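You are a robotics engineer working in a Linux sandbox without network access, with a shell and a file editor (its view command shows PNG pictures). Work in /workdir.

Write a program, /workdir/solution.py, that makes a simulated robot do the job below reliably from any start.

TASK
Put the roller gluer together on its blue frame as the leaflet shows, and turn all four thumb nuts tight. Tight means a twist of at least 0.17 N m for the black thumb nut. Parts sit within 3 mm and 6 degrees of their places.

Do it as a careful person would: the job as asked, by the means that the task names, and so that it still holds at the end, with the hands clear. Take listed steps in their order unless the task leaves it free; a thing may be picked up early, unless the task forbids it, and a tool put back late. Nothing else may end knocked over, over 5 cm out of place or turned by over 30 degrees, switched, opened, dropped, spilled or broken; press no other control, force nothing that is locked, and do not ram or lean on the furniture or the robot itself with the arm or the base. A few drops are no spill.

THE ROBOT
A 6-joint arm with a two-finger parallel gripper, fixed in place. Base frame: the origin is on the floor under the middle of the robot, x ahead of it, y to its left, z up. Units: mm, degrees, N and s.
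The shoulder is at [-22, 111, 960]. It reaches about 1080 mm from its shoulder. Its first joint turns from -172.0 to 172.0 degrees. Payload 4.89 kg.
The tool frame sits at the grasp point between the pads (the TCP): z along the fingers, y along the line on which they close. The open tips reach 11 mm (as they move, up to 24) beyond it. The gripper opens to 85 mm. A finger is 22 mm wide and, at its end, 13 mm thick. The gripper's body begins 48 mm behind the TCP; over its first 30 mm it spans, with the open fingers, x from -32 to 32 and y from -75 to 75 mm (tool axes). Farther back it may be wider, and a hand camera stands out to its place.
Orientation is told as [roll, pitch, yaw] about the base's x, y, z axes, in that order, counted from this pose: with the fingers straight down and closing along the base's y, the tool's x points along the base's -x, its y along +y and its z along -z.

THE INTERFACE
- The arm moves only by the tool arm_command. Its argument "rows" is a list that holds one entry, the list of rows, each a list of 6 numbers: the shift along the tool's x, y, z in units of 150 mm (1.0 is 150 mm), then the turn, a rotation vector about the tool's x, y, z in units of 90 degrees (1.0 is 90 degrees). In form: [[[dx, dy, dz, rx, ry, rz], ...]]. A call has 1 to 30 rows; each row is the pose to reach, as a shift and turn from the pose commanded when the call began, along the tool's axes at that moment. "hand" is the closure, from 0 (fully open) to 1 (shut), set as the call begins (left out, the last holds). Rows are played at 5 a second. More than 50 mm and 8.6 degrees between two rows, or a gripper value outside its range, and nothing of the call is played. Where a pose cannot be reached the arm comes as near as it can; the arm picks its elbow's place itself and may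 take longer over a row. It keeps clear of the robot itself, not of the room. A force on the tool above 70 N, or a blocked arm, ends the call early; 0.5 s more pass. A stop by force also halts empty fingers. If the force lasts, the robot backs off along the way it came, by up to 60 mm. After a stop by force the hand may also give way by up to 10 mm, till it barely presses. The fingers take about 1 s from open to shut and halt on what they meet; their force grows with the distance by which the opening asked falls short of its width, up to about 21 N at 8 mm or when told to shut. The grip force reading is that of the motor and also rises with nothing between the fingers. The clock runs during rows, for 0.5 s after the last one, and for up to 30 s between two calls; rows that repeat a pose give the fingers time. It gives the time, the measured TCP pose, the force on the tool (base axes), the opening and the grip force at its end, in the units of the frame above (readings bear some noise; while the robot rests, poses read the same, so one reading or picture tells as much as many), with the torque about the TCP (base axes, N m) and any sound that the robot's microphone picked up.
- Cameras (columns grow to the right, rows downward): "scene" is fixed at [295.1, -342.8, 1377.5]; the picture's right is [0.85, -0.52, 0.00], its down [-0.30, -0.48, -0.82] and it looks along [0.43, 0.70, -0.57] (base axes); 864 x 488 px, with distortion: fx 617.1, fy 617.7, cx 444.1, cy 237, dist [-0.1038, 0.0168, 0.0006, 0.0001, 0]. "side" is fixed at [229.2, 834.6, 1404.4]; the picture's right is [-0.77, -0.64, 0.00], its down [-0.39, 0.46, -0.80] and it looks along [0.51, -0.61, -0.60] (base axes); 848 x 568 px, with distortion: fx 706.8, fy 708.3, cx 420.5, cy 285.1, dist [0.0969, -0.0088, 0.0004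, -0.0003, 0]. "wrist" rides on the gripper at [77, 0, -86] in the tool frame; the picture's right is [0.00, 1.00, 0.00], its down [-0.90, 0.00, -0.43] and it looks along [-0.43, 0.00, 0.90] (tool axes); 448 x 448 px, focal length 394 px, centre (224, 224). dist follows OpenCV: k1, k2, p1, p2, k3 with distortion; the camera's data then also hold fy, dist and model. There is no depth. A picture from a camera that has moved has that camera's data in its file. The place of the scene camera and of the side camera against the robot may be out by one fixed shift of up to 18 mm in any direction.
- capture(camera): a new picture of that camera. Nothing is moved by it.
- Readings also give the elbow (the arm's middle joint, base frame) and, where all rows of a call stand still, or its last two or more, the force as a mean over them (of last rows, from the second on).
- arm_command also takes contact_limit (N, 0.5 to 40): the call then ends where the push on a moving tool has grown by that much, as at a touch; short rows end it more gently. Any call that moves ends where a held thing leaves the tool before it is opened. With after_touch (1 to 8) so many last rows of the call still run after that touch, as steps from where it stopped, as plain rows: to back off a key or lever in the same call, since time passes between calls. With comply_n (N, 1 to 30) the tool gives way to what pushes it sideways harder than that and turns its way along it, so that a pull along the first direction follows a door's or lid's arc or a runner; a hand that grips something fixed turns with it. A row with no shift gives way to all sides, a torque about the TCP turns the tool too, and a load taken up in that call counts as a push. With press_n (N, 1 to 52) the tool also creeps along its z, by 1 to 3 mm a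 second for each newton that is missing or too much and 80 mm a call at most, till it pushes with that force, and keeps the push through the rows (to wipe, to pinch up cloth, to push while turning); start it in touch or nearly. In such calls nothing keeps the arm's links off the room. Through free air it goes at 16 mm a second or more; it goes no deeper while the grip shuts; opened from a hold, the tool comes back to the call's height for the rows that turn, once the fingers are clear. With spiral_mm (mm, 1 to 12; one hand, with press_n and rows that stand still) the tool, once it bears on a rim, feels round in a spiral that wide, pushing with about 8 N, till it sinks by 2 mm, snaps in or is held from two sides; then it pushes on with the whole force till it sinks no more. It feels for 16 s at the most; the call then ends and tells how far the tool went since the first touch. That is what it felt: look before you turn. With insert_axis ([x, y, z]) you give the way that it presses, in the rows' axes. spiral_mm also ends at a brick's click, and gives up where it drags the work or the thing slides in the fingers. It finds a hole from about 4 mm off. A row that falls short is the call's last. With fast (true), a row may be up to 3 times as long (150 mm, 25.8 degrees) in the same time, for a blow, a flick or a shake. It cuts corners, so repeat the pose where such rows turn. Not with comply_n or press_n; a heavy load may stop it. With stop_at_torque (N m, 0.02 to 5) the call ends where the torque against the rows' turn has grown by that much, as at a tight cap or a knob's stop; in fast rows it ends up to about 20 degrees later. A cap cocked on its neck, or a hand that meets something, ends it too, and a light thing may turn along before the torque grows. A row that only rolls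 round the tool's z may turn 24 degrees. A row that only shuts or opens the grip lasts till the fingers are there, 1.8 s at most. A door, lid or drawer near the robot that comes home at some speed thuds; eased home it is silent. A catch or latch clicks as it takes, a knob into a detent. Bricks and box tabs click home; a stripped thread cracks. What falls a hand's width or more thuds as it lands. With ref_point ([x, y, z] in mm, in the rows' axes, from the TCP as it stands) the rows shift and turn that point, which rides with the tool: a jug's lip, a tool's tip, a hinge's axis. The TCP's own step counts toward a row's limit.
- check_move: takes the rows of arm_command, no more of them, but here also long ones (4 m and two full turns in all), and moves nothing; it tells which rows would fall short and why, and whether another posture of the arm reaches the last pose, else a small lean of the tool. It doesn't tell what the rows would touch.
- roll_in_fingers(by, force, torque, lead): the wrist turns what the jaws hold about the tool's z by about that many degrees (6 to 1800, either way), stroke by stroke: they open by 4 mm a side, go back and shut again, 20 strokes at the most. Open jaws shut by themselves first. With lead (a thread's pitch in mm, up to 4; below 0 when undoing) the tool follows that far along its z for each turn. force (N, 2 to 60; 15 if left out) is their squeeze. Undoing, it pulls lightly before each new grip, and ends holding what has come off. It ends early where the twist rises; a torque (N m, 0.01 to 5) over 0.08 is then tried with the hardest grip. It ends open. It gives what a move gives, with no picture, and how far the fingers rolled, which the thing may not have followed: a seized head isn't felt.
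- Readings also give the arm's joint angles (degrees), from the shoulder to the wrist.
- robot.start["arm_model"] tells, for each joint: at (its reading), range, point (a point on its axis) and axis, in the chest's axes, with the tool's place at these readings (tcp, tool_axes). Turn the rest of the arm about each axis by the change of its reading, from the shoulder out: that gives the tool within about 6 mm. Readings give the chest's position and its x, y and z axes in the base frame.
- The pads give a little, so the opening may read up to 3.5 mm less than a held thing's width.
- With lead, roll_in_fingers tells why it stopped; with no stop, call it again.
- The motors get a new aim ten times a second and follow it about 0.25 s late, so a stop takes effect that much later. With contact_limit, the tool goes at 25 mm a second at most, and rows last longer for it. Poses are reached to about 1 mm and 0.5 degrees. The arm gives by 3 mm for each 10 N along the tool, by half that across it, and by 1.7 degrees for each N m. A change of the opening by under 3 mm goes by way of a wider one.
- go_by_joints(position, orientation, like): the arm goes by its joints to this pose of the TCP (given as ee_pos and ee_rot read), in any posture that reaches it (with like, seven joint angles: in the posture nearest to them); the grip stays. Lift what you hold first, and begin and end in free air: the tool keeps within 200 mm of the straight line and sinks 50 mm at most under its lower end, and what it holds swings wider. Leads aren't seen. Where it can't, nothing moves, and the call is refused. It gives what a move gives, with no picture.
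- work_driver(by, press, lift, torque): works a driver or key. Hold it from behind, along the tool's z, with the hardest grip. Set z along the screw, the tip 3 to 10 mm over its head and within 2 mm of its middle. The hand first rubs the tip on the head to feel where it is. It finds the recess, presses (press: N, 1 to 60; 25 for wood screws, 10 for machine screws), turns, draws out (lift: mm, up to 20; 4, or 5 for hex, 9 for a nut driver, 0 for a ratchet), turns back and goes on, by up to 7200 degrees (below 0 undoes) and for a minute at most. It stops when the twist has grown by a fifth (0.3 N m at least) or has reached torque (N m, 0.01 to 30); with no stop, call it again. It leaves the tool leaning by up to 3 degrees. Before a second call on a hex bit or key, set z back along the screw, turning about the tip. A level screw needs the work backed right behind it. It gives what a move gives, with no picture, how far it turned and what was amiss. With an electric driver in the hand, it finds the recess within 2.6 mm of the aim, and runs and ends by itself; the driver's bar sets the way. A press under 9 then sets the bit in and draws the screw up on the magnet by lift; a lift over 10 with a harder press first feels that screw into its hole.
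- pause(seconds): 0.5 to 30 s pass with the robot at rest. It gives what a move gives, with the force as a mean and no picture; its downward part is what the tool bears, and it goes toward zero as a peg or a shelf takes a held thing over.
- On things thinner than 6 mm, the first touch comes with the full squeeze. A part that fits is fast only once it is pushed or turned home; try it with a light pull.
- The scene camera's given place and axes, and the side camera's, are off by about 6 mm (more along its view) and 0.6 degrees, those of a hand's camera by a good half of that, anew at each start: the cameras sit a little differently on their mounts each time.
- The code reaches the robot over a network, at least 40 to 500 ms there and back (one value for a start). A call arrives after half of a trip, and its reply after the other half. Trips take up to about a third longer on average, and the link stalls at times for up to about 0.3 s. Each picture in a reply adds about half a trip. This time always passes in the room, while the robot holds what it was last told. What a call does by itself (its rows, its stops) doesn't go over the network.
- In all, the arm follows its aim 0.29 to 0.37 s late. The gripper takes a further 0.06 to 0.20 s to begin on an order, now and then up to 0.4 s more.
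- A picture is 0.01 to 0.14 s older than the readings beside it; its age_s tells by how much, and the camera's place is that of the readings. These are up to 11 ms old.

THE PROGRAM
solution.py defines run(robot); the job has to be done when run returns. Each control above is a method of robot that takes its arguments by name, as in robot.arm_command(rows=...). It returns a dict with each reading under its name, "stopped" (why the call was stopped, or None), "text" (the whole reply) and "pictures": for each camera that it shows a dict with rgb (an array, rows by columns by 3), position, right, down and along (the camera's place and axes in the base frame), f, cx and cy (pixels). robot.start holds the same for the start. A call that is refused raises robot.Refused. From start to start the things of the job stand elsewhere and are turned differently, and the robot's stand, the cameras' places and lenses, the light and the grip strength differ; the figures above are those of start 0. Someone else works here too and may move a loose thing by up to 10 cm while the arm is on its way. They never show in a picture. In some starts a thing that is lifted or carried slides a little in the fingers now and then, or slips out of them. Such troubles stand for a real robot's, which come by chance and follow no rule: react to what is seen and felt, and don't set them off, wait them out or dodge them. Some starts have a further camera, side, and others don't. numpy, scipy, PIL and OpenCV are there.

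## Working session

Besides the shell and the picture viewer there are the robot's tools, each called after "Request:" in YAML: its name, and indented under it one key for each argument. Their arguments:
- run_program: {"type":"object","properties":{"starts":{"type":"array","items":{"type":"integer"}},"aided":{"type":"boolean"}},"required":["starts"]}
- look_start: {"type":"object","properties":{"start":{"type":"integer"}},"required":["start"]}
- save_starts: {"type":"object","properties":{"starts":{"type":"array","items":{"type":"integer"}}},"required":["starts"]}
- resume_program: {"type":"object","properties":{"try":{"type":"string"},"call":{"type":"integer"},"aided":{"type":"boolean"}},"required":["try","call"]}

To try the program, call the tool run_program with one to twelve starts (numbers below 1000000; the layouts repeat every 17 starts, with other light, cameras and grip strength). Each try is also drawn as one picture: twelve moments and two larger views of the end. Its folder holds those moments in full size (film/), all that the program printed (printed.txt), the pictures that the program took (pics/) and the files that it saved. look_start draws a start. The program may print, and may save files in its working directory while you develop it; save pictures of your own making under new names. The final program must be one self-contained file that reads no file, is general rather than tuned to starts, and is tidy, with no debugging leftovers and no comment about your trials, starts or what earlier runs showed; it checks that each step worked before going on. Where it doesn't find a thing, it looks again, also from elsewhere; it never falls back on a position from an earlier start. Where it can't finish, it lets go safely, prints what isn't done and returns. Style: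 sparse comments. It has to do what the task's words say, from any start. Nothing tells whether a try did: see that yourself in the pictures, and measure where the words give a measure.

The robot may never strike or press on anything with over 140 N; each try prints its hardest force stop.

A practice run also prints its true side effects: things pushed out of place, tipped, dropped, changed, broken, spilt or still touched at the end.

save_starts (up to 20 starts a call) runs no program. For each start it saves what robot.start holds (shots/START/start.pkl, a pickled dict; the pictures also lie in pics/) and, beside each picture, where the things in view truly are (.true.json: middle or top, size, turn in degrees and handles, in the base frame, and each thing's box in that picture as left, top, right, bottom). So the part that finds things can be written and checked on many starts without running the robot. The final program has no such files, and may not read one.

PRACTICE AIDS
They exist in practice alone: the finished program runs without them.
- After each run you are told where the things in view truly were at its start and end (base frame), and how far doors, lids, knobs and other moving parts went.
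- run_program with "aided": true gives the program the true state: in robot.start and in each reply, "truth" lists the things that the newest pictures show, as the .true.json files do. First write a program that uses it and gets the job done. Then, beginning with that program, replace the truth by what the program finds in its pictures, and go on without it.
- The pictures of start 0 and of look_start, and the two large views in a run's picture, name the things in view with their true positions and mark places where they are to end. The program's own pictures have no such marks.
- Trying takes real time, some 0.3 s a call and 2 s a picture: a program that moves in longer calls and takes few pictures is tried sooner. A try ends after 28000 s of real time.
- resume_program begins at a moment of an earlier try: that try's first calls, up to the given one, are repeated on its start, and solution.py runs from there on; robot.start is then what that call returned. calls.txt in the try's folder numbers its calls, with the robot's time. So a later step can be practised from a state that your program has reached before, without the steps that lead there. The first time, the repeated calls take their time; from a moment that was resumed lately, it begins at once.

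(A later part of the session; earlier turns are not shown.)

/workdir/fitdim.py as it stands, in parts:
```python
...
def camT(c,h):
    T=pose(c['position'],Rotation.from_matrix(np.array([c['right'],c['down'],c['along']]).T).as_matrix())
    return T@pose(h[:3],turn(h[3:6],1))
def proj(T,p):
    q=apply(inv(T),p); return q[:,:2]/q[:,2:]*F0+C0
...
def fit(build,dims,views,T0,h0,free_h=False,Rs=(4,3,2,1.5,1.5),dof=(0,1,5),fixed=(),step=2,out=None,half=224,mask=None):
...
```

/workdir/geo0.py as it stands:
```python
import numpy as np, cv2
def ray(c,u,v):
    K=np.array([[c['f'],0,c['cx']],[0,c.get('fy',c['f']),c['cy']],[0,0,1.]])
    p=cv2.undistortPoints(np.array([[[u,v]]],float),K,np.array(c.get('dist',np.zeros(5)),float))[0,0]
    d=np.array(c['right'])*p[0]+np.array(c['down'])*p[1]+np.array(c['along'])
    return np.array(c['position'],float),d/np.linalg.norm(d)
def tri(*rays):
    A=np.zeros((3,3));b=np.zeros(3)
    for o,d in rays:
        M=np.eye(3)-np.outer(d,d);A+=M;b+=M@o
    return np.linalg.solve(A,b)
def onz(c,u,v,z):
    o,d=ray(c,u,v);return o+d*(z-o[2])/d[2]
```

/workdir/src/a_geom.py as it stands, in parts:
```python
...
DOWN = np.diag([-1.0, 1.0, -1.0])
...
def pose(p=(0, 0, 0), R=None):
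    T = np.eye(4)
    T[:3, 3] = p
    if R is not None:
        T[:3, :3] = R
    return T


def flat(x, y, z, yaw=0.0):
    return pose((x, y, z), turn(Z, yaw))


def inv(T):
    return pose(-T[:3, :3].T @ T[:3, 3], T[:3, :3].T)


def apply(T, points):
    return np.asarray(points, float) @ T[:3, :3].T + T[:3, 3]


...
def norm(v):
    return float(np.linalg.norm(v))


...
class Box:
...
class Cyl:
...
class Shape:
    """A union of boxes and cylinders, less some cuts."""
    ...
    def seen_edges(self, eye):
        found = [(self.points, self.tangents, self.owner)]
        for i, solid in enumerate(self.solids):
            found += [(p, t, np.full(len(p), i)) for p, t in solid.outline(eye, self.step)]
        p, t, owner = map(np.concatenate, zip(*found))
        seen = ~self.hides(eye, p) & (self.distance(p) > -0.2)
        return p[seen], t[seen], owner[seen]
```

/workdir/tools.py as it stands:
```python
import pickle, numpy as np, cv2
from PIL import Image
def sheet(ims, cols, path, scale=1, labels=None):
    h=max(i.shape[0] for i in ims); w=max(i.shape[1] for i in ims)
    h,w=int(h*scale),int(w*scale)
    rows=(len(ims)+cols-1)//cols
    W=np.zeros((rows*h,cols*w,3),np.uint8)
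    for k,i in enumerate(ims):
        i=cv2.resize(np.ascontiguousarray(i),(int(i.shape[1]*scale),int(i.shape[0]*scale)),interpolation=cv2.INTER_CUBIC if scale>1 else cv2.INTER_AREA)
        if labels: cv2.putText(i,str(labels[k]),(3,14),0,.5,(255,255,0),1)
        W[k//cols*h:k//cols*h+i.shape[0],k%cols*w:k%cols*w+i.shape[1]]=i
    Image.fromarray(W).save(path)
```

```bash
cd /workdir; cat > fit4.py <<'E'
from fitdim import *
_,_,h=pickle.load(open('framefit2.pkl','rb'))
S=pickle.load(open('runs/007_start0/shots.pkl','rb'))
S5=pickle.load(open('runs/005_start0/shots.pkl','rb'))
V=lambda k,more=():[p for n,p,_,_ in S+S5 if n.startswith(k+'_') or n in more]
def bearing(lo,up):
    def f(d):
        H=d['H']; s=[Box((0,0,0),(d['W']-1,d['core'],H))]+[Box((k*(d['W']-d['t'])/2,0,0),(d['t'],d['L'],H)) for k in(-1,1)]
        return s,[Cyl((0,0,k*H/2),0,d['D'],d['W']+.02) for k,on in((-1,lo),(1,up)) if on]
    return f
def pan(d): return [Box((0,0,0),(d['W'],d['L'],d['H']))],[Box((0,0,d['f']/2+.01),(d['W']-2*d['t'],d['L']-2*d['t'],d['H']-d['f']))]
def bar(d): return [Box((0,0,0),(d['W'],d['L'],d['H']))],[Cyl((d['x'],d[k],0),2,d['D'],d['H']+.02) for k in('y0','y1')]
def br(d): return [Box((0,0,-13+d['t']/2),(d['L'],d['W'],d['t'])),Box((0,0,(d['top']-10)/2),(d['l'],d['w'],d['top']+10))],[Cyl((k*d['x'],k*d['y'],-13+d['t']/2),2,d['D'],d['t']+.02) for k in(-1,1)]
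def buf(d): return [Cyl((0,0,0),2,d['D'],d['H'])],[Cyl((0,0,0),2,d['d'],d['H']+.02)]
def nut(d): return [Cyl((0,0,8-d['h']/2),2,d['D'],d['h']),Cyl((0,0,-4),2,d['c'],8)],[Cyl((0,0,0),2,d['d'],16.02)]
def GR(d): return [Cyl((0,0,0),0,d['D'],d['w']),Cyl((0,0,0),0,d['d1'],d['l1']),Cyl(((d['b']-d['a'])/2,0,0),0,d['d0'],d['a']+d['b']),Cyl((d['hx'],0,0),0,d['hD'],d['hw'])],[]
def PR(d): return [Cyl((0,0,0),0,d['D'],d['w']),Cyl((0,0,0),0,d['d1'],d['l1']),Cyl((0,0,0),0,d['d0'],d['l0'])],[]
B=dict(W=19,L=34,H=21,core=24,t=3,D=11)
J=[('lo',bearing(0,1),B,(548,474,750.5,107),(),60),('top',bearing(1,0),B,(671,533,750.5,111),(),60),('mid',bearing(1,1),dict(B,H=41),(816,442,760.5,128),(),70),
('pan',pan,dict(W=44,L=70,H=24,t=3,f=3),(691,431,752,-78),('frame90','frame45','frame135'),100),
('bar',bar,dict(W=18,L=80,H=14,x=0,y0=-27.5,y1=27.5,D=7.5),(546,380,747,156),(),110),
('feed',bar,dict(W=58,L=102,H=10,x=16,y0=-36,y1=19,D=7.5),(836,135,745,-92),('br_55_-25','br_110_-25'),130),
('br',br,dict(L=128,W=58,t=8,l=40,w=12,top=13,x=52,y=19.5,D=7.5),(830,38,753,1),(),160),
('buf',buf,dict(D=18,H=10,d=7.5),(552,187,745,0),('frame0','frame90','framelow90'),50),
('nut',nut,dict(D=24,h=12,c=14,d=6),(597,87,748,0),(),50),
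('GR',GR,dict(D=47,w=18,d1=15,l1=82,d0=10,a=63,b=85,hx=84,hD=44,hw=12),(825.7,279.5,776,-93),('frame0','framelow0'),224),
('PR',PR,dict(D=32,w=44,d1=14,l1=82,d0=10,l0=126),(678,121,756,62),('frame45','frame-90','frame0','frametop90','nut_0_-25'),140)]
P=[]
for k,b,d,p,more,half in J:
    print(k,p)
    dof=(0,1,2) if k in('nut','buf') else (0,1,2,5)
    v=V(k,more)
    d,T,_,pics=fit(b,d,v,flat(*p),h,Rs=(7,5,4,3,2,1.5,1.5),dof=dof,step=1.5,half=half,fixed=('top',))
    P+=[cv2.resize(x,(440,440),interpolation=cv2.INTER_AREA) for x in pics[:2]][(1 if k in('lo','top','mid','bar','buf','nut') else 0):]
sheet(P,4,'pics/a.png',1)
E
time python3 fit4.py
```

```text
lo (548, 474, 750.5, 107)
med 0.23 725 T [547.02 474.84 750.78] [  0.     0.   106.76] h [ 1.12 -1.07  5.99 -0.32 -0.23 -0.24]
   {'W': 19.0, 'L': 33.9, 'H': 20.4, 'core': 24.0, 't': 2.9, 'D': 10.5}
top (671, 533, 750.5, 111)
med 0.16 545 T [670.64 534.03 750.97] [  0.     0.   111.01] h [ 1.12 -1.07  5.99 -0.32 -0.23 -0.24]
   {'W': 19.1, 'L': 33.6, 'H': 20.4, 'core': 24.1, 't': 2.9, 'D': 10.0}
mid (816, 442, 760.5, 128)
med 0.2 711 T [815.27 443.2  760.9 ] [  0.     0.   128.19] h [ 1.12 -1.07  5.99 -0.32 -0.23 -0.24]
   {'W': 19.2, 'L': 33.9, 'H': 40.2, 'core': 24.1, 't': 3.0, 'D': 10.4}
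pan (691, 431, 752, -78)
med 0.25 2264 T [690.34 432.29 753.37] [  0.     0.   -77.56] h [ 1.12 -1.07  5.99 -0.32 -0.23 -0.24]
   {'W': 43.6, 'L': 69.6, 'H': 22.4, 't': 2.6, 'f': 2.4}
bar (546, 380, 747, 156)
med 0.15 765 T [545.39 381.16 747.02] [  0.     0.   155.84] h [ 1.12 -1.07  5.99 -0.32 -0.23 -0.24]
   {'W': 18.0, 'L': 79.7, 'H': 13.4, 'x': 0.1, 'y0': -27.5, 'y1': 27.6, 'D': 7.4}
feed (836, 135, 745, -92)
med 0.27 1939 T [835.08 135.67 745.65] [ -0.    -0.   -91.97] h [ 1.12 -1.07  5.99 -0.32 -0.23 -0.24]
   {'W': 58.0, 'L': 102.0, 'H': 9.6, 'x': 17.0, 'y0': -36.0, 'y1': 19.0, 'D': 7.5}
br (830, 38, 753, 1)
med 0.23 2141 T [829.46  38.68 753.19] [0.   0.   1.18] h [ 1.12 -1.07  5.99 -0.32 -0.23 -0.24]
   {'L': 128.4, 'W': 58.2, 't': 8.3, 'l': 39.1, 'w': 11.6, 'top': 13.0, 'x': 52.2, 'y': 19.6, 'D': 7.7}
buf (552, 187, 745, 0)
med 0.2 664 T [551.53 187.53 745.76] [0. 0. 0.] h [ 1.12 -1.07  5.99 -0.32 -0.23 -0.24]
   {'D': 18.0, 'H': 9.6, 'd': 7.1}
nut (597, 87, 748, 0)
med 0.24 115 T [595.94  86.91 749.11] [0. 0. 0.] h [ 1.12 -1.07  5.99 -0.32 -0.23 -0.24]
   {'D': 21.5, 'h': 16.0, 'c': 14.0, 'd': 6.4}
GR (825.7, 279.5, 776, -93)
med 0.28 1954 T [825.05 280.8  776.82] [ -0.    -0.   -93.41] h [ 1.12 -1.07  5.99 -0.32 -0.23 -0.24]
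   {'D': 47.8, 'w': 17.3, 'd1': 15.9, 'l1': 81.6, 'd0': 10.0, 'a': 62.3, 'b': 46.0, 'hx': 84.1, 'hD': 41.6, 'hw': 11.4}
PR (678, 121, 756, 62)
med 0.26 1809 T [677.24 121.96 756.18] [ 0.    0.   61.77] h [ 1.12 -1.07  5.99 -0.32 -0.23 -0.24]
   {'D': 31.7, 'w': 43.7, 'd1': 15.9, 'l1': 81.7, 'd0': 9.8, 'l0': 126.0}
real	0m19.758s
user	0m29.178s
sys	0m0.515s
```

View /workdir/pics/a.png

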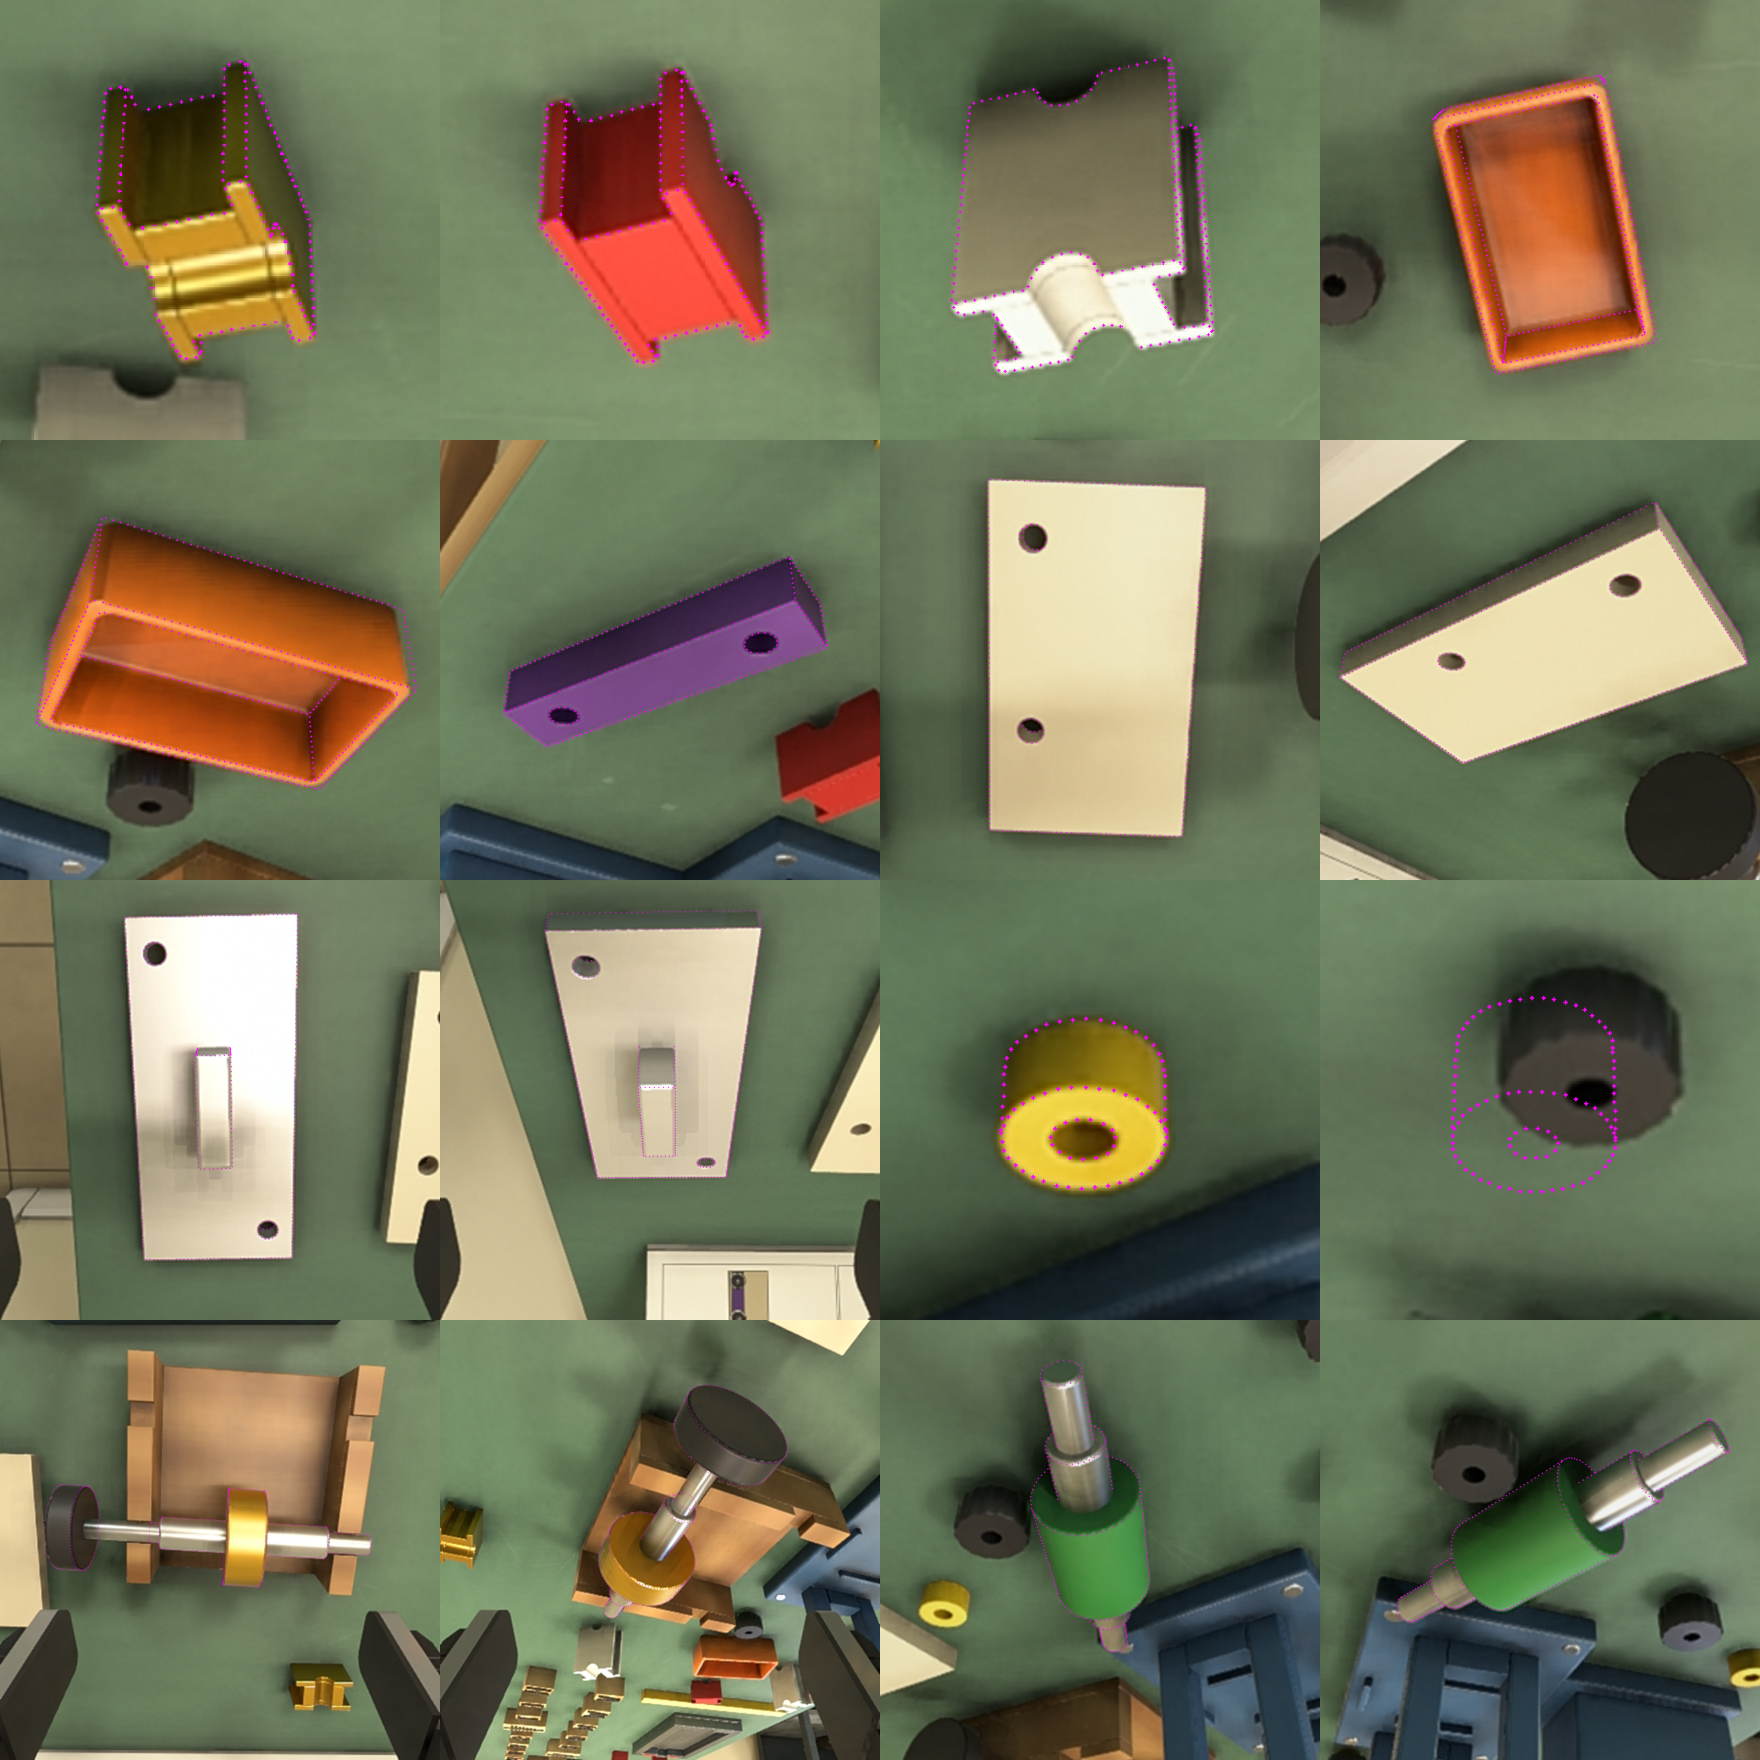

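```bash
cd /workdir; cat > fit5.py <<'E'
from fitdim import *
import geo0
_,TF,h=pickle.load(open('framefit2.pkl','rb'))
S=pickle.load(open('runs/007_start0/shots.pkl','rb'))
S5=pickle.load(open('runs/005_start0/shots.pkl','rb'))
V=lambda k,more=():[p for n,p,_,_ in S+S5 if n.startswith(k+'_') or n in more]
def nut(d): return [Cyl((0,0,8-d['h']/2),2,d['D'],d['h']),Cyl((0,0,-4),2,d['c'],8)],[Cyl((0,0,0),2,d['d'],16.02)]
v=V('nut'); 
import geo0
def cen(p):
    g=p['rgb'][174:274,174:274].astype(int).sum(2); m=(g<np.median(g)*.62); ys,xs=np.nonzero(m); T=camT(p,h); d=T[:3,:3]@[(xs.mean()+174-223.5)/394.2,(ys.mean()+174-223.5)/394.2,1]; return T[:3,3],d/norm(d)
c=geo0.tri(*[cen(p) for p in v]); print(c)
fit(nut,dict(D=24,h=12,c=14,d=6),v,flat(c[0],c[1],748.7),h,Rs=(5,4,3,2,1.5,1.5),dof=(0,1,2),step=1.5)
# cradle
def cradle(d):
    s=[Box((0,0,d['f']/2),(d['W'],d['L'],d['f']))]+[Box((k*(d['W']-d['t'])/2,0,d['H']/2),(d['t'],d['L'],d['H'])) for k in(-1,1)]
    return s,[Box((0,k*d['n'],d['H']),(d['W']+.02,d['nw'],2*d['nd'])) for k in(-1,1)]
v=V('GR',('frame0','frame45','frame90','frame135','frame-45','frame-90','frame-135','frametop','frametop90','pan_-55_-25'))
D={n:p for n,p,_,_ in S+S5}
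def onz(p,u,w,z):
    T=camT(p,h); d=T[:3,:3]@[(u-223.5)/394.2,(w-223.5)/394.2,1]; return apply(inv(TF),T[:3,3]+d*(z-T[2,3])/d[2]).round(1)
for uv in((128,31),(385,46),(357,273),(127,262)): print(onz(D['GR_0_12'],uv[0]*448/440,uv[1]*448/440,776))
d,T,_,pics=fit(cradle,dict(W=116,L=110,f=8,t=12,H=36,n=30,nw=12,nd=6),v,TF@flat(-25,122,-.3,-3.4),h,Rs=(9,7,5,4,3,2,1.5,1.5),dof=(0,1,5),step=3)
print((inv(TF)@T)[:3,3])
P=[cv2.resize(x,(600,600),interpolation=cv2.INTER_AREA) for x in pics[:2]]
# gripper
def hand(w):
    dz=math.sqrt(57.15**2-(w/2-4.9)**2)-43; s=[Box((0,0,-63),(40,60,30)),Cyl((0,0,-110),2,76,64),Cyl((0,0,-190),2,80,100),Box((77,0,-105),(34,26,34)),Box((-45,0,-100),(20,40,44))]
    for k in(-1,1):
        s+=[Box((0,k*(w/2+3.2),dz-7.75),(22,6.4,37.5)),Box((0,k*(w/2+10),dz-10),(16,7,42)),Box((0,k*(w/2+18),dz-38),(27,28,20)),Box((0,k*65,-63),(27,20,60))]
    return Shape(s,step=1.5)
for n,p,pos,rpy in S:
    if n in('side_-50_0_85.0','side_-50_0.78_17.9','side_40_0.78_18.3','grip_0.78_17.9'):
        w=float(n.split('_')[-1]); Tt=pose(pos,Rotation.from_euler('xyz',rpy,degrees=True).as_matrix()@DOWN); sh=hand(w)
        if n.startswith('side'):
            Tc=camT(p,np.zeros(6)); Tc[:3,3]+=[0,0,0]; q,_,_=sh.seen_edges(apply(inv(Tt),Tc[:3,3])); q=apply(inv(Tc)@Tt,q)
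            uv=cv2.projectPoints(q,np.zeros(3),np.zeros(3),np.array([[p['f'],0,p['cx']],[0,p['fy'],p['cy']],[0,0,1]]),p['dist'])[0][:,0]-[280,20]; im=p['rgb'][20:320,280:580]
            uv+=[0,0]
        else:
            Tc=camT(p,h); q,_,_=sh.seen_edges(apply(inv(Tt),Tc[:3,3])); q=q[(q[:,2]>-50)]; uv=proj(Tc,apply(Tt,q))-[74,148]; im=p['rgb'][148:,74:374]
        im=cv2.resize((255*(im/255.)**.6).astype('uint8'),(600,600),interpolation=cv2.INTER_CUBIC)
        for u in uv*2+.5:
            if abs(u).max()<2000: cv2.circle(im,(int(u[0]),int(u[1])),0,(255,0,255),-1)
        P.append(im)
sheet(P,3,'pics/a.png',1)
E
time python3 fit5.py
```

```text
[588.67698512  92.22166826 749.31140632]
med 0.39 399 T [586.82  94.24 748.13] [0. 0. 0.] h [ 1.12 -1.07  5.99 -0.32 -0.23 -0.24]
   {'D': 22.9, 'h': 11.4, 'c': 13.3, 'd': 6.1}
[28.  65.2 35.2]
[-87.9  71.4  35.2]
[-84.5 180.7  35.2]
[ 34.6 174.8  35.2]
med 0.23 3474 T [797.19 282.56 740.46] [ -0.    -0.   -93.47] h [ 1.12 -1.07  5.99 -0.32 -0.23 -0.24]
   {'W': 115.7, 'L': 109.2, 'f': 5.3, 't': 11.8, 'H': 36.9, 'n': 28.1, 'nw': 12.4, 'nd': 6.0}
[-26.54068651 122.94504795  -0.3       ]
real	0m15.828s
user	0m13.906s
sys	0m0.531s
```

View /workdir/pics/a.png

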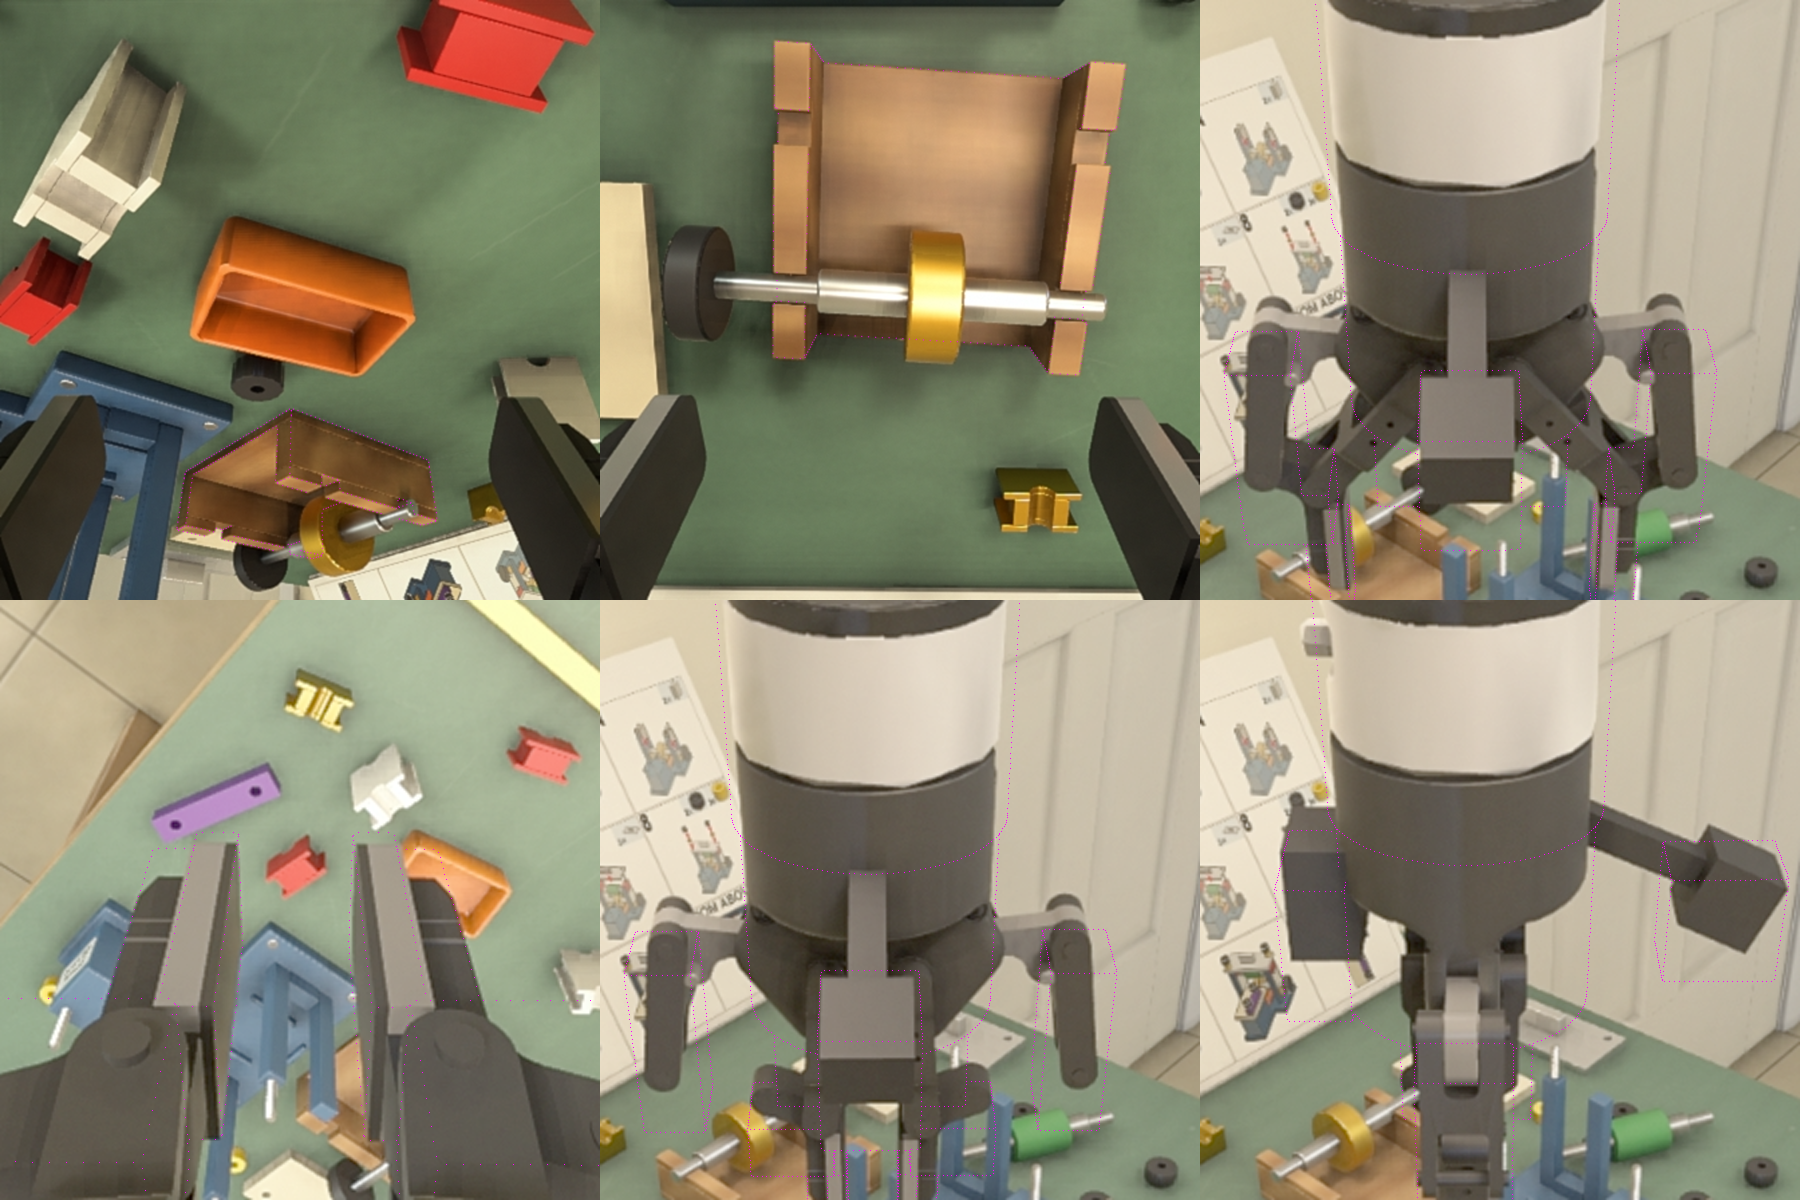

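```bash
cd /workdir; cat > fit6.py <<'E'
from fitdim import *
import geo0
d,TF,h=pickle.load(open('framefit2.pkl','rb'))
S=pickle.load(open('runs/007_start0/shots.pkl','rb'))
D={n:(p,pose(pos,Rotation.from_euler('xyz',rpy,degrees=True).as_matrix()@DOWN)) for n,p,pos,rpy in S}
p=D['side_40_0.78_18.3'][0]
K=np.array([[p['f'],0,p['cx']],[0,p['fy'],p['cy']],[0,0,1]])
def pr(hh,P): return cv2.projectPoints(apply(inv(camT(p,hh)),P),np.zeros(3),np.zeros(3),K,p['dist'])[0][:,0]
# points read from the start picture of the same camera
pts=[((52,19.5,129.3),(458,243)),((-52,-19.5,129.3),(432,291)),((26,-68,86.6),(498,304)),((26,-123,86.6),(534,322))]
W=[apply(TF,a) for a,b in pts]+[(547,474.8,755),(670.6,534,755),(829.5,38.7,762),(551.5,187.5,748)]; U=[b for a,b in pts]+[(410,488),(292,463),(452,230),(547,351)]
s=least_squares(lambda x:np.r_[(pr(x,np.array(W))-U).ravel(),x[:3]/12,x[3:]/.6],np.zeros(6)); hs=s.x; print(hs.round(2),abs(s.fun).max())
def back(n,u,v,axis,val):
    Tc=inv(D[n][1])@camT(p,hs); q=cv2.undistortPoints(np.array([[[u/2+280,v/2+20]]]),K,p['dist'])[0,0]; r=Tc[:3,:3]@[*q,1]; return (Tc[:3,3]+r*(val-Tc[axis,3])/r[axis]).round(1)
a='side_-50_0_85.0'; b='side_-50_0.78_17.9'; c='side_40_0.78_18.3'
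print('outer finger tip',back(a,62,487,0,13.5),back(a,481,487,0,13.5),'outer',back(a,45,470,0,13.5),back(a,497,470,0,13.5),back(a,79,470,0,13.5))
print('pad tip',back(a,140,588,0,11),back(a,408,588,0,11),'pad root',back(a,140,507,0,11))
print('closed: bracket',back(b,154,485,0,7),back(b,390,485,0,7),back(b,175,508,0,7),'pivot',back(b,228,528,0,19))
print('cam',[back(c,u,v,1,-13*0+k) for u,v,k in((546,351,13),(587,287,13),(474,308,13),(510,227,13))])
print('box',[back(c,u,v,1,k) for u,v,k in((91,358,20),(160,358,20),(82,250,20))],'body',back(c,140,290,1,0),back(c,388,290,1,0),back(c,205,335,1,20),back(c,205,400,1,15),back(c,325,400,1,15))
# pads from the wrist camera
V=[(q,float(n.split('_')[-1]),T) for n,(q,T) in D.items() if n.startswith('grip')]
for q,w,T in V[:4]:
    dz=math.sqrt(57.15**2-(w/2-4.9)**2)-43
    def pads(d): return [Box((d['x'],d['y']+k*(d['w']/2+d['t']/2),(d['tip']+d['root'])/2),(22,d['t'],d['tip']-d['root'])) for k in(-1,1)],[]
    print(w,round(dz,1),(inv(T)@camT(q,np.zeros(6)))[:3,3].round(1))
    fit(pads,dict(x=0,y=0,w=w,t=6.4,tip=8+dz,root=dz-29),[q],T,h,Rs=(6,4,3,2),dof=(),step=1) if w<80 else 0
E
python3 fit6.py
```

```text
[ 1.67 18.22  2.09  0.54 -0.22  0.25] 2.0257590851743146
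outer finger tip [ 13.5  68.7 -34.6] [ 13.5 -68.9 -33. ] outer [ 13.5  73.6 -41.4] [ 13.5 -73.6 -39.7] [ 13.5  62.6 -41.2]
pad tip [11.  46.4 10.2] [ 11.  -47.2  11.4] pad root [ 11.   44.1 -24.5]
closed: bracket [  7.   39.3 -30.6] [  7.  -39.6 -29.7] [  7.   32.8 -21. ] pivot [ 19.   14.6 -21.3]
cam [array([ 86.1,  13. , -81.7]), array([  95.9,   13. , -103.1]), array([ 63. ,  13. , -96.5]), array([  71.3,   13. , -122.3])]
box [array([-52.8,  20. , -83.8]), array([-31.9,  20. , -83.8]), array([ -52.3,   20. , -119. ])] body [-38.8   0.  -96.4] [ 37.9  -0.  -96.1] [-17.9  20.  -91.6] [-19.2  15.  -66.1] [ 18.5  15.  -65.9]
85.0 0.0 [ 77.5  -0.2 -86.3]
59.2 8.5 [ 77.4  -0.2 -86.3]
med 0.06 217 T [ 479.5  539.9 1089.1] [ 75.77 163.22  -0.21] h [ 1.12 -1.07  5.99 -0.32 -0.23 -0.24]
   {'x': 0.6, 'y': 0.1, 'w': 59.5, 't': 6.6, 'tip': 19.2, 'root': -21.4}
38.6 12.3 [ 77.5  -0.2 -86.3]
med 0.09 335 T [ 479.5  539.9 1089.1] [ 75.77 163.22  -0.21] h [ 1.12 -1.07  5.99 -0.32 -0.23 -0.24]
   {'x': 0.5, 'y': 0.1, 'w': 38.6, 't': 6.7, 'tip': 22.9, 'root': -14.4}
17.9 14.0 [ 77.5  -0.2 -86.3]
med 0.18 350 T [ 479.5  539.9 1089.1] [ 75.77 163.22  -0.21] h [ 1.12 -1.07  5.99 -0.32 -0.23 -0.24]
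   {'x': -3.6, 'y': 0.0, 'w': 19.3, 't': 7.3, 'tip': 28.0, 'root': -9.7}
```

Request:
save_starts:
  starts: [19,20,21,22,23,24,25,26,27,28,30,31,32,33,35,36,37,38,39,40]

```text
shots/19: start.pkl, pics/000_scene.true.json, pics/000_wrist.true.json, pics/000_side.true.json
shots/20: start.pkl, pics/000_scene.true.json, pics/000_wrist.true.json, pics/000_side.true.json
shots/21: start.pkl, pics/000_scene.true.json, pics/000_wrist.true.json, pics/000_side.true.json
shots/22: start.pkl, pics/000_scene.true.json, pics/000_wrist.true.json, pics/000_side.true.json
shots/23: start.pkl, pics/000_scene.true.json, pics/000_wrist.true.json, pics/000_side.true.json
shots/24: start.pkl, pics/000_scene.true.json, pics/000_wrist.true.json, pics/000_side.true.json
shots/25: start.pkl, pics/000_scene.true.json, pics/000_wrist.true.json, pics/000_side.true.json
shots/26: start.pkl, pics/000_scene.true.json, pics/000_wrist.true.json, pics/000_side.true.json
shots/27: start.pkl, pics/000_scene.true.json, pics/000_wrist.true.json, pics/000_side.true.json
shots/28: start.pkl, pics/000_scene.true.json, pics/000_wrist.true.json, pics/000_side.true.json
shots/30: start.pkl, pics/000_scene.true.json, pics/000_wrist.true.json, pics/000_side.true.json
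shots/31: start.pkl, pics/000_scene.true.json, pics/000_wrist.true.json, pics/000_side.true.json
shots/32: start.pkl, pics/000_scene.true.json, pics/000_wrist.true.json, pics/000_side.true.json
shots/33: start.pkl, pics/000_scene.true.json, pics/000_wrist.true.json, pics/000_side.true.json
shots/35: start.pkl, pics/000_scene.true.json, pics/000_wrist.true.json, pics/000_side.true.json
shots/36: start.pkl, pics/000_scene.true.json, pics/000_wrist.true.json, pics/000_side.true.json
shots/37: start.pkl, pics/000_scene.true.json, pics/000_wrist.true.json, pics/000_side.true.json
shots/38: start.pkl, pics/000_scene.true.json, pics/000_wrist.true.json, pics/000_side.true.json
shots/39: start.pkl, pics/000_scene.true.json, pics/000_wrist.true.json, pics/000_side.true.json
shots/40: start.pkl, pics/000_scene.true.json, pics/000_wrist.true.json, pics/000_side.true.json
```

```bash
cd /workdir; cat > blue0.py <<'E'
import sys; sys.path.insert(0,'src')
from a_geom import *
import pickle,os,geo0
from tools import *
ims=[];lab=[]
for s in sorted(map(int,os.listdir('shots'))):
    d=pickle.load(open(f'shots/{s}/start.pkl','rb')); out=[]
    for c in ('scene','side'):
        if c not in d['pictures']: out.append('noside'); continue
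        p=d['pictures'][c]; im=cv2.GaussianBlur(p['rgb'],(0,0),1).astype('f4')+4
        r,g,b=np.log(im).transpose(2,0,1)
        m=((b-r>.25)&(b-g>.03)&(g-r>.1)).astype('uint8')
        n,L,st,ce=cv2.connectedComponentsWithStats(cv2.morphologyEx(m,cv2.MORPH_CLOSE,np.ones((5,5))))
        for k in np.argsort(-st[1:,4])[:4]+1:
            if st[k,4]<150: continue
            P=geo0.onz(p,*ce[k],775); dist=norm(P-p['position']); out.append('%s(%d,%d a%d v%d)'%(c[:2],P[0],P[1],st[k,4]*(dist/p['f'])**2/100,np.median(im[L==k][:,2])))
    print(s,s%17,*out)
    ims.append(d['pictures']['scene']['rgb']); lab.append(s)
sheet(ims,7,'pics/a.png',.3,lab)
E
python3 blue0.py
```

```text
0 0 sc(643,248 a172 v64) si(638,250 a167 v70)
1 1 sc(-196,-997 a901 v170) sc(554,160 a198 v100) sc(-4,7 a131 v132) sc(687,-854 a212 v185) si(533,143 a198 v109) si(1125,472 a35 v106) si(885,72 a5 v90) si(939,-2 a3 v83)
2 2 sc(29,185 a251 v201) sc(537,206 a157 v72) si(541,208 a169 v61) si(1249,182 a12 v65)
3 3 sc(744,140 a188 v96) sc(17,-152 a151 v114) sc(1428,32 a25 v90) si(26,-1826 a1160 v144) si(742,139 a178 v95) si(114,-150 a170 v126) si(735,-2061 a362 v145)
4 4 sc(682,309 a167 v74) sc(1361,400 a9 v74) si(698,297 a166 v60) si(1510,732 a17 v76)
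5 5 sc(-18,108 a202 v139) sc(707,198 a116 v71) sc(52,1039 a131 v150) sc(282,782 a97 v137) si(690,202 a191 v99) si(180,299 a58 v75) si(1280,313 a22 v88) si(225,392 a9 v68)
6 6 sc(636,212 a178 v82) sc(2,-50 a176 v120) sc(1268,216 a22 v76) si(510,-875 a562 v152) si(636,206 a174 v85) si(159,-5 a108 v136) si(102,-285 a134 v195)
7 7 sc(688,303 a197 v124) sc(1241,322 a21 v107) si(664,270 a43 v69) si(-243,558 a94 v133) si(713,366 a17 v70)
8 8 sc(606,303 a179 v89) sc(290,-772 a285 v162) sc(-33,27 a124 v144) sc(-9,-281 a155 v107) si(510,884 a528 v198) si(271,276 a167 v172) si(592,314 a116 v99)
9 9 sc(63,267 a228 v181) sc(2528,261 a1719 v129) sc(534,210 a179 v74) si(521,201 a150 v89) si(151,32 a73 v148) si(1180,370 a9 v85)
10 10 sc(673,251 a104 v89) si(250,174 a511 v157) si(682,229 a177 v86)
11 11 sc(547,-332 a170 v100) sc(-155,285 a11 v161) si(549,-332 a166 v74) si(960,-997 a11 v93)
12 12 sc(739,364 a171 v79) sc(1498,454 a21 v74) si(-16,-629 a508 v167) si(734,355 a191 v76) si(100,7 a123 v146) si(486,-806 a163 v168)
13 13 sc(636,343 a179 v80) sc(81,936 a229 v132) sc(47,1655 a69 v136) sc(1255,710 a8 v88) si(638,350 a173 v79)
14 14 sc(149,32 a132 v167) sc(633,107 a169 v78) sc(1002,-644 a20 v78) si(606,110 a188 v89) si(-273,-122 a106 v129) si(-139,125 a67 v170) si(638,-465 a15 v77)
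15 15 sc(683,245 a189 v98) sc(1256,312 a21 v88) si(687,247 a189 v99) si(39,-202 a184 v203) si(260,-591 a177 v196) si(684,-926 a136 v170)
16 16 sc(653,143 a167 v67) si(645,154 a180 v83) si(1263,202 a27 v77)
17 0 sc(641,246 a186 v73) sc(129,-43 a140 v91) sc(1297,313 a24 v67) si(635,230 a165 v72)
18 1 sc(542,149 a153 v71) sc(14,-168 a109 v103) sc(-146,-568 a12 v148) si(532,144 a167 v67) si(2248,1272 a234 v93) si(91,268 a13 v111)
19 2 sc(528,190 a166 v92) sc(34,12 a124 v138) sc(1101,237 a9 v66) sc(-32,-320 a9 v122) si(225,-403 a277 v117) si(543,199 a170 v93) si(63,-190 a110 v154) si(149,58 a58 v152)
20 3 sc(738,155 a182 v78) sc(302,-712 a273 v143) sc(654,-806 a114 v133) sc(1331,163 a17 v76) si(734,152 a172 v73) si(336,570 a46 v119) si(1322,433 a6 v76)
21 4 sc(686,305 a187 v75) sc(1414,294 a31 v75) si(683,292 a188 v70) si(1316,726 a20 v82) si(1033,269 a3 v73)
22 5 sc(685,199 a153 v77) sc(1284,548 a16 v85) si(679,184 a116 v66) si(1299,315 a12 v82)
23 6 sc(635,218 a170 v76) sc(1407,217 a27 v73) sc(69,-165 a7 v117) si(648,201 a188 v65) si(875,1722 a715 v102) si(1404,660 a29 v77) si(1004,161 a5 v72)
24 7 sc(693,302 a167 v91) sc(410,1031 a271 v109) sc(1285,556 a16 v76) si(437,-104 a493 v138) si(690,299 a189 v100) si(577,-557 a87 v108) si(1296,342 a19 v75)
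25 8 sc(578,305 a172 v100) sc(251,-1157 a355 v187) sc(40,-296 a94 v182) sc(941,-1001 a162 v154) si(593,306 a186 v109) si(-195,-80 a78 v126) si(1062,361 a12 v100)
26 9 sc(540,189 a183 v91) sc(-79,263 a102 v124) sc(1202,697 a17 v95) sc(-370,1600 a37 v152) si(545,194 a188 v127) si(1150,251 a22 v84)
27 10 sc(688,230 a171 v69) sc(1423,613 a17 v71) si(690,257 a168 v80) si(1461,319 a11 v72)
28 11 sc(562,-328 a200 v104) sc(-549,-226 a363 v180) sc(-297,22 a216 v155) sc(-52,210 a99 v190) si(544,-334 a191 v107) si(-343,239 a186 v204) si(-687,54 a111 v171) si(396,-1008 a24 v95)
29 12 sc(737,344 a160 v57) sc(471,1650 a643 v112) si(734,353 a168 v82)
30 13 sc(645,359 a173 v65) sc(840,1792 a276 v68) si(645,355 a178 v80) si(1324,391 a12 v89)
31 14 sc(113,-224 a884 v163) sc(804,-918 a724 v152) sc(612,114 a190 v91) sc(229,82 a21 v149) si(605,109 a190 v71) si(-337,-122 a53 v107) si(612,-457 a18 v70) si(-152,97 a10 v128)
32 15 sc(697,249 a147 v74) sc(459,902 a152 v157) sc(785,1124 a156 v156) sc(665,617 a87 v139) si(690,246 a191 v85) si(1331,262 a29 v86)
33 16 sc(638,132 a177 v91) sc(1210,525 a13 v112) si(640,155 a192 v92) si(1265,162 a33 v99)
34 0 sc(642,261 a200 v72) sc(60,23 a165 v95) sc(1298,338 a29 v63) si(367,-837 a573 v103) si(639,250 a192 v61) si(55,-273 a161 v164) si(151,-10 a112 v92)
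35 1 sc(545,137 a195 v72) sc(130,-39 a94 v103) sc(1184,174 a27 v61) sc(-73,-266 a22 v161) si(631,-1915 a904 v141) si(528,140 a176 v70) si(120,-449 a136 v178) si(1028,-1827 a316 v132)
36 2 sc(537,198 a157 v70) sc(38,31 a108 v194) sc(842,-751 a29 v117) sc(1214,254 a11 v66) si(308,-556 a501 v146) si(531,202 a158 v72) si(104,44 a79 v200) si(807,-451 a108 v135)
37 3 sc(744,138 a188 v104) sc(1388,128 a16 v73) si(737,154 a177 v81)
38 4 sc(676,290 a186 v71) sc(554,-1598 a364 v94) sc(1379,343 a23 v73) si(680,281 a180 v63) si(1376,682 a18 v77)
39 5 sc(705,200 a186 v88) sc(1366,314 a21 v83) si(694,197 a189 v95) si(1287,584 a20 v89) si(1046,194 a3 v91)
40 6 sc(286,279 a351 v161) sc(649,193 a165 v82) sc(-34,559 a34 v186) si(643,200 a185 v99) si(112,-57 a64 v141) si(1272,258 a12 v99)
46 12 sc(741,356 a195 v94) sc(1318,463 a27 v84) si(742,335 a180 v87) si(1473,834 a24 v82) si(1080,330 a4 v84)
1000 14 sc(372,-881 a806 v132) sc(64,-234 a204 v108) sc(613,122 a160 v75) sc(266,-15 a39 v143) si(604,105 a174 v78) si(-280,-48 a63 v119)
1001 15 sc(287,285 a310 v143) sc(513,861 a452 v172) sc(694,245 a188 v82) sc(123,722 a152 v164) si(687,256 a189 v83) si(1278,300 a33 v80)
1002 16 sc(639,158 a163 v68) si(646,145 a168 v69) si(1383,608 a10 v75)
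```

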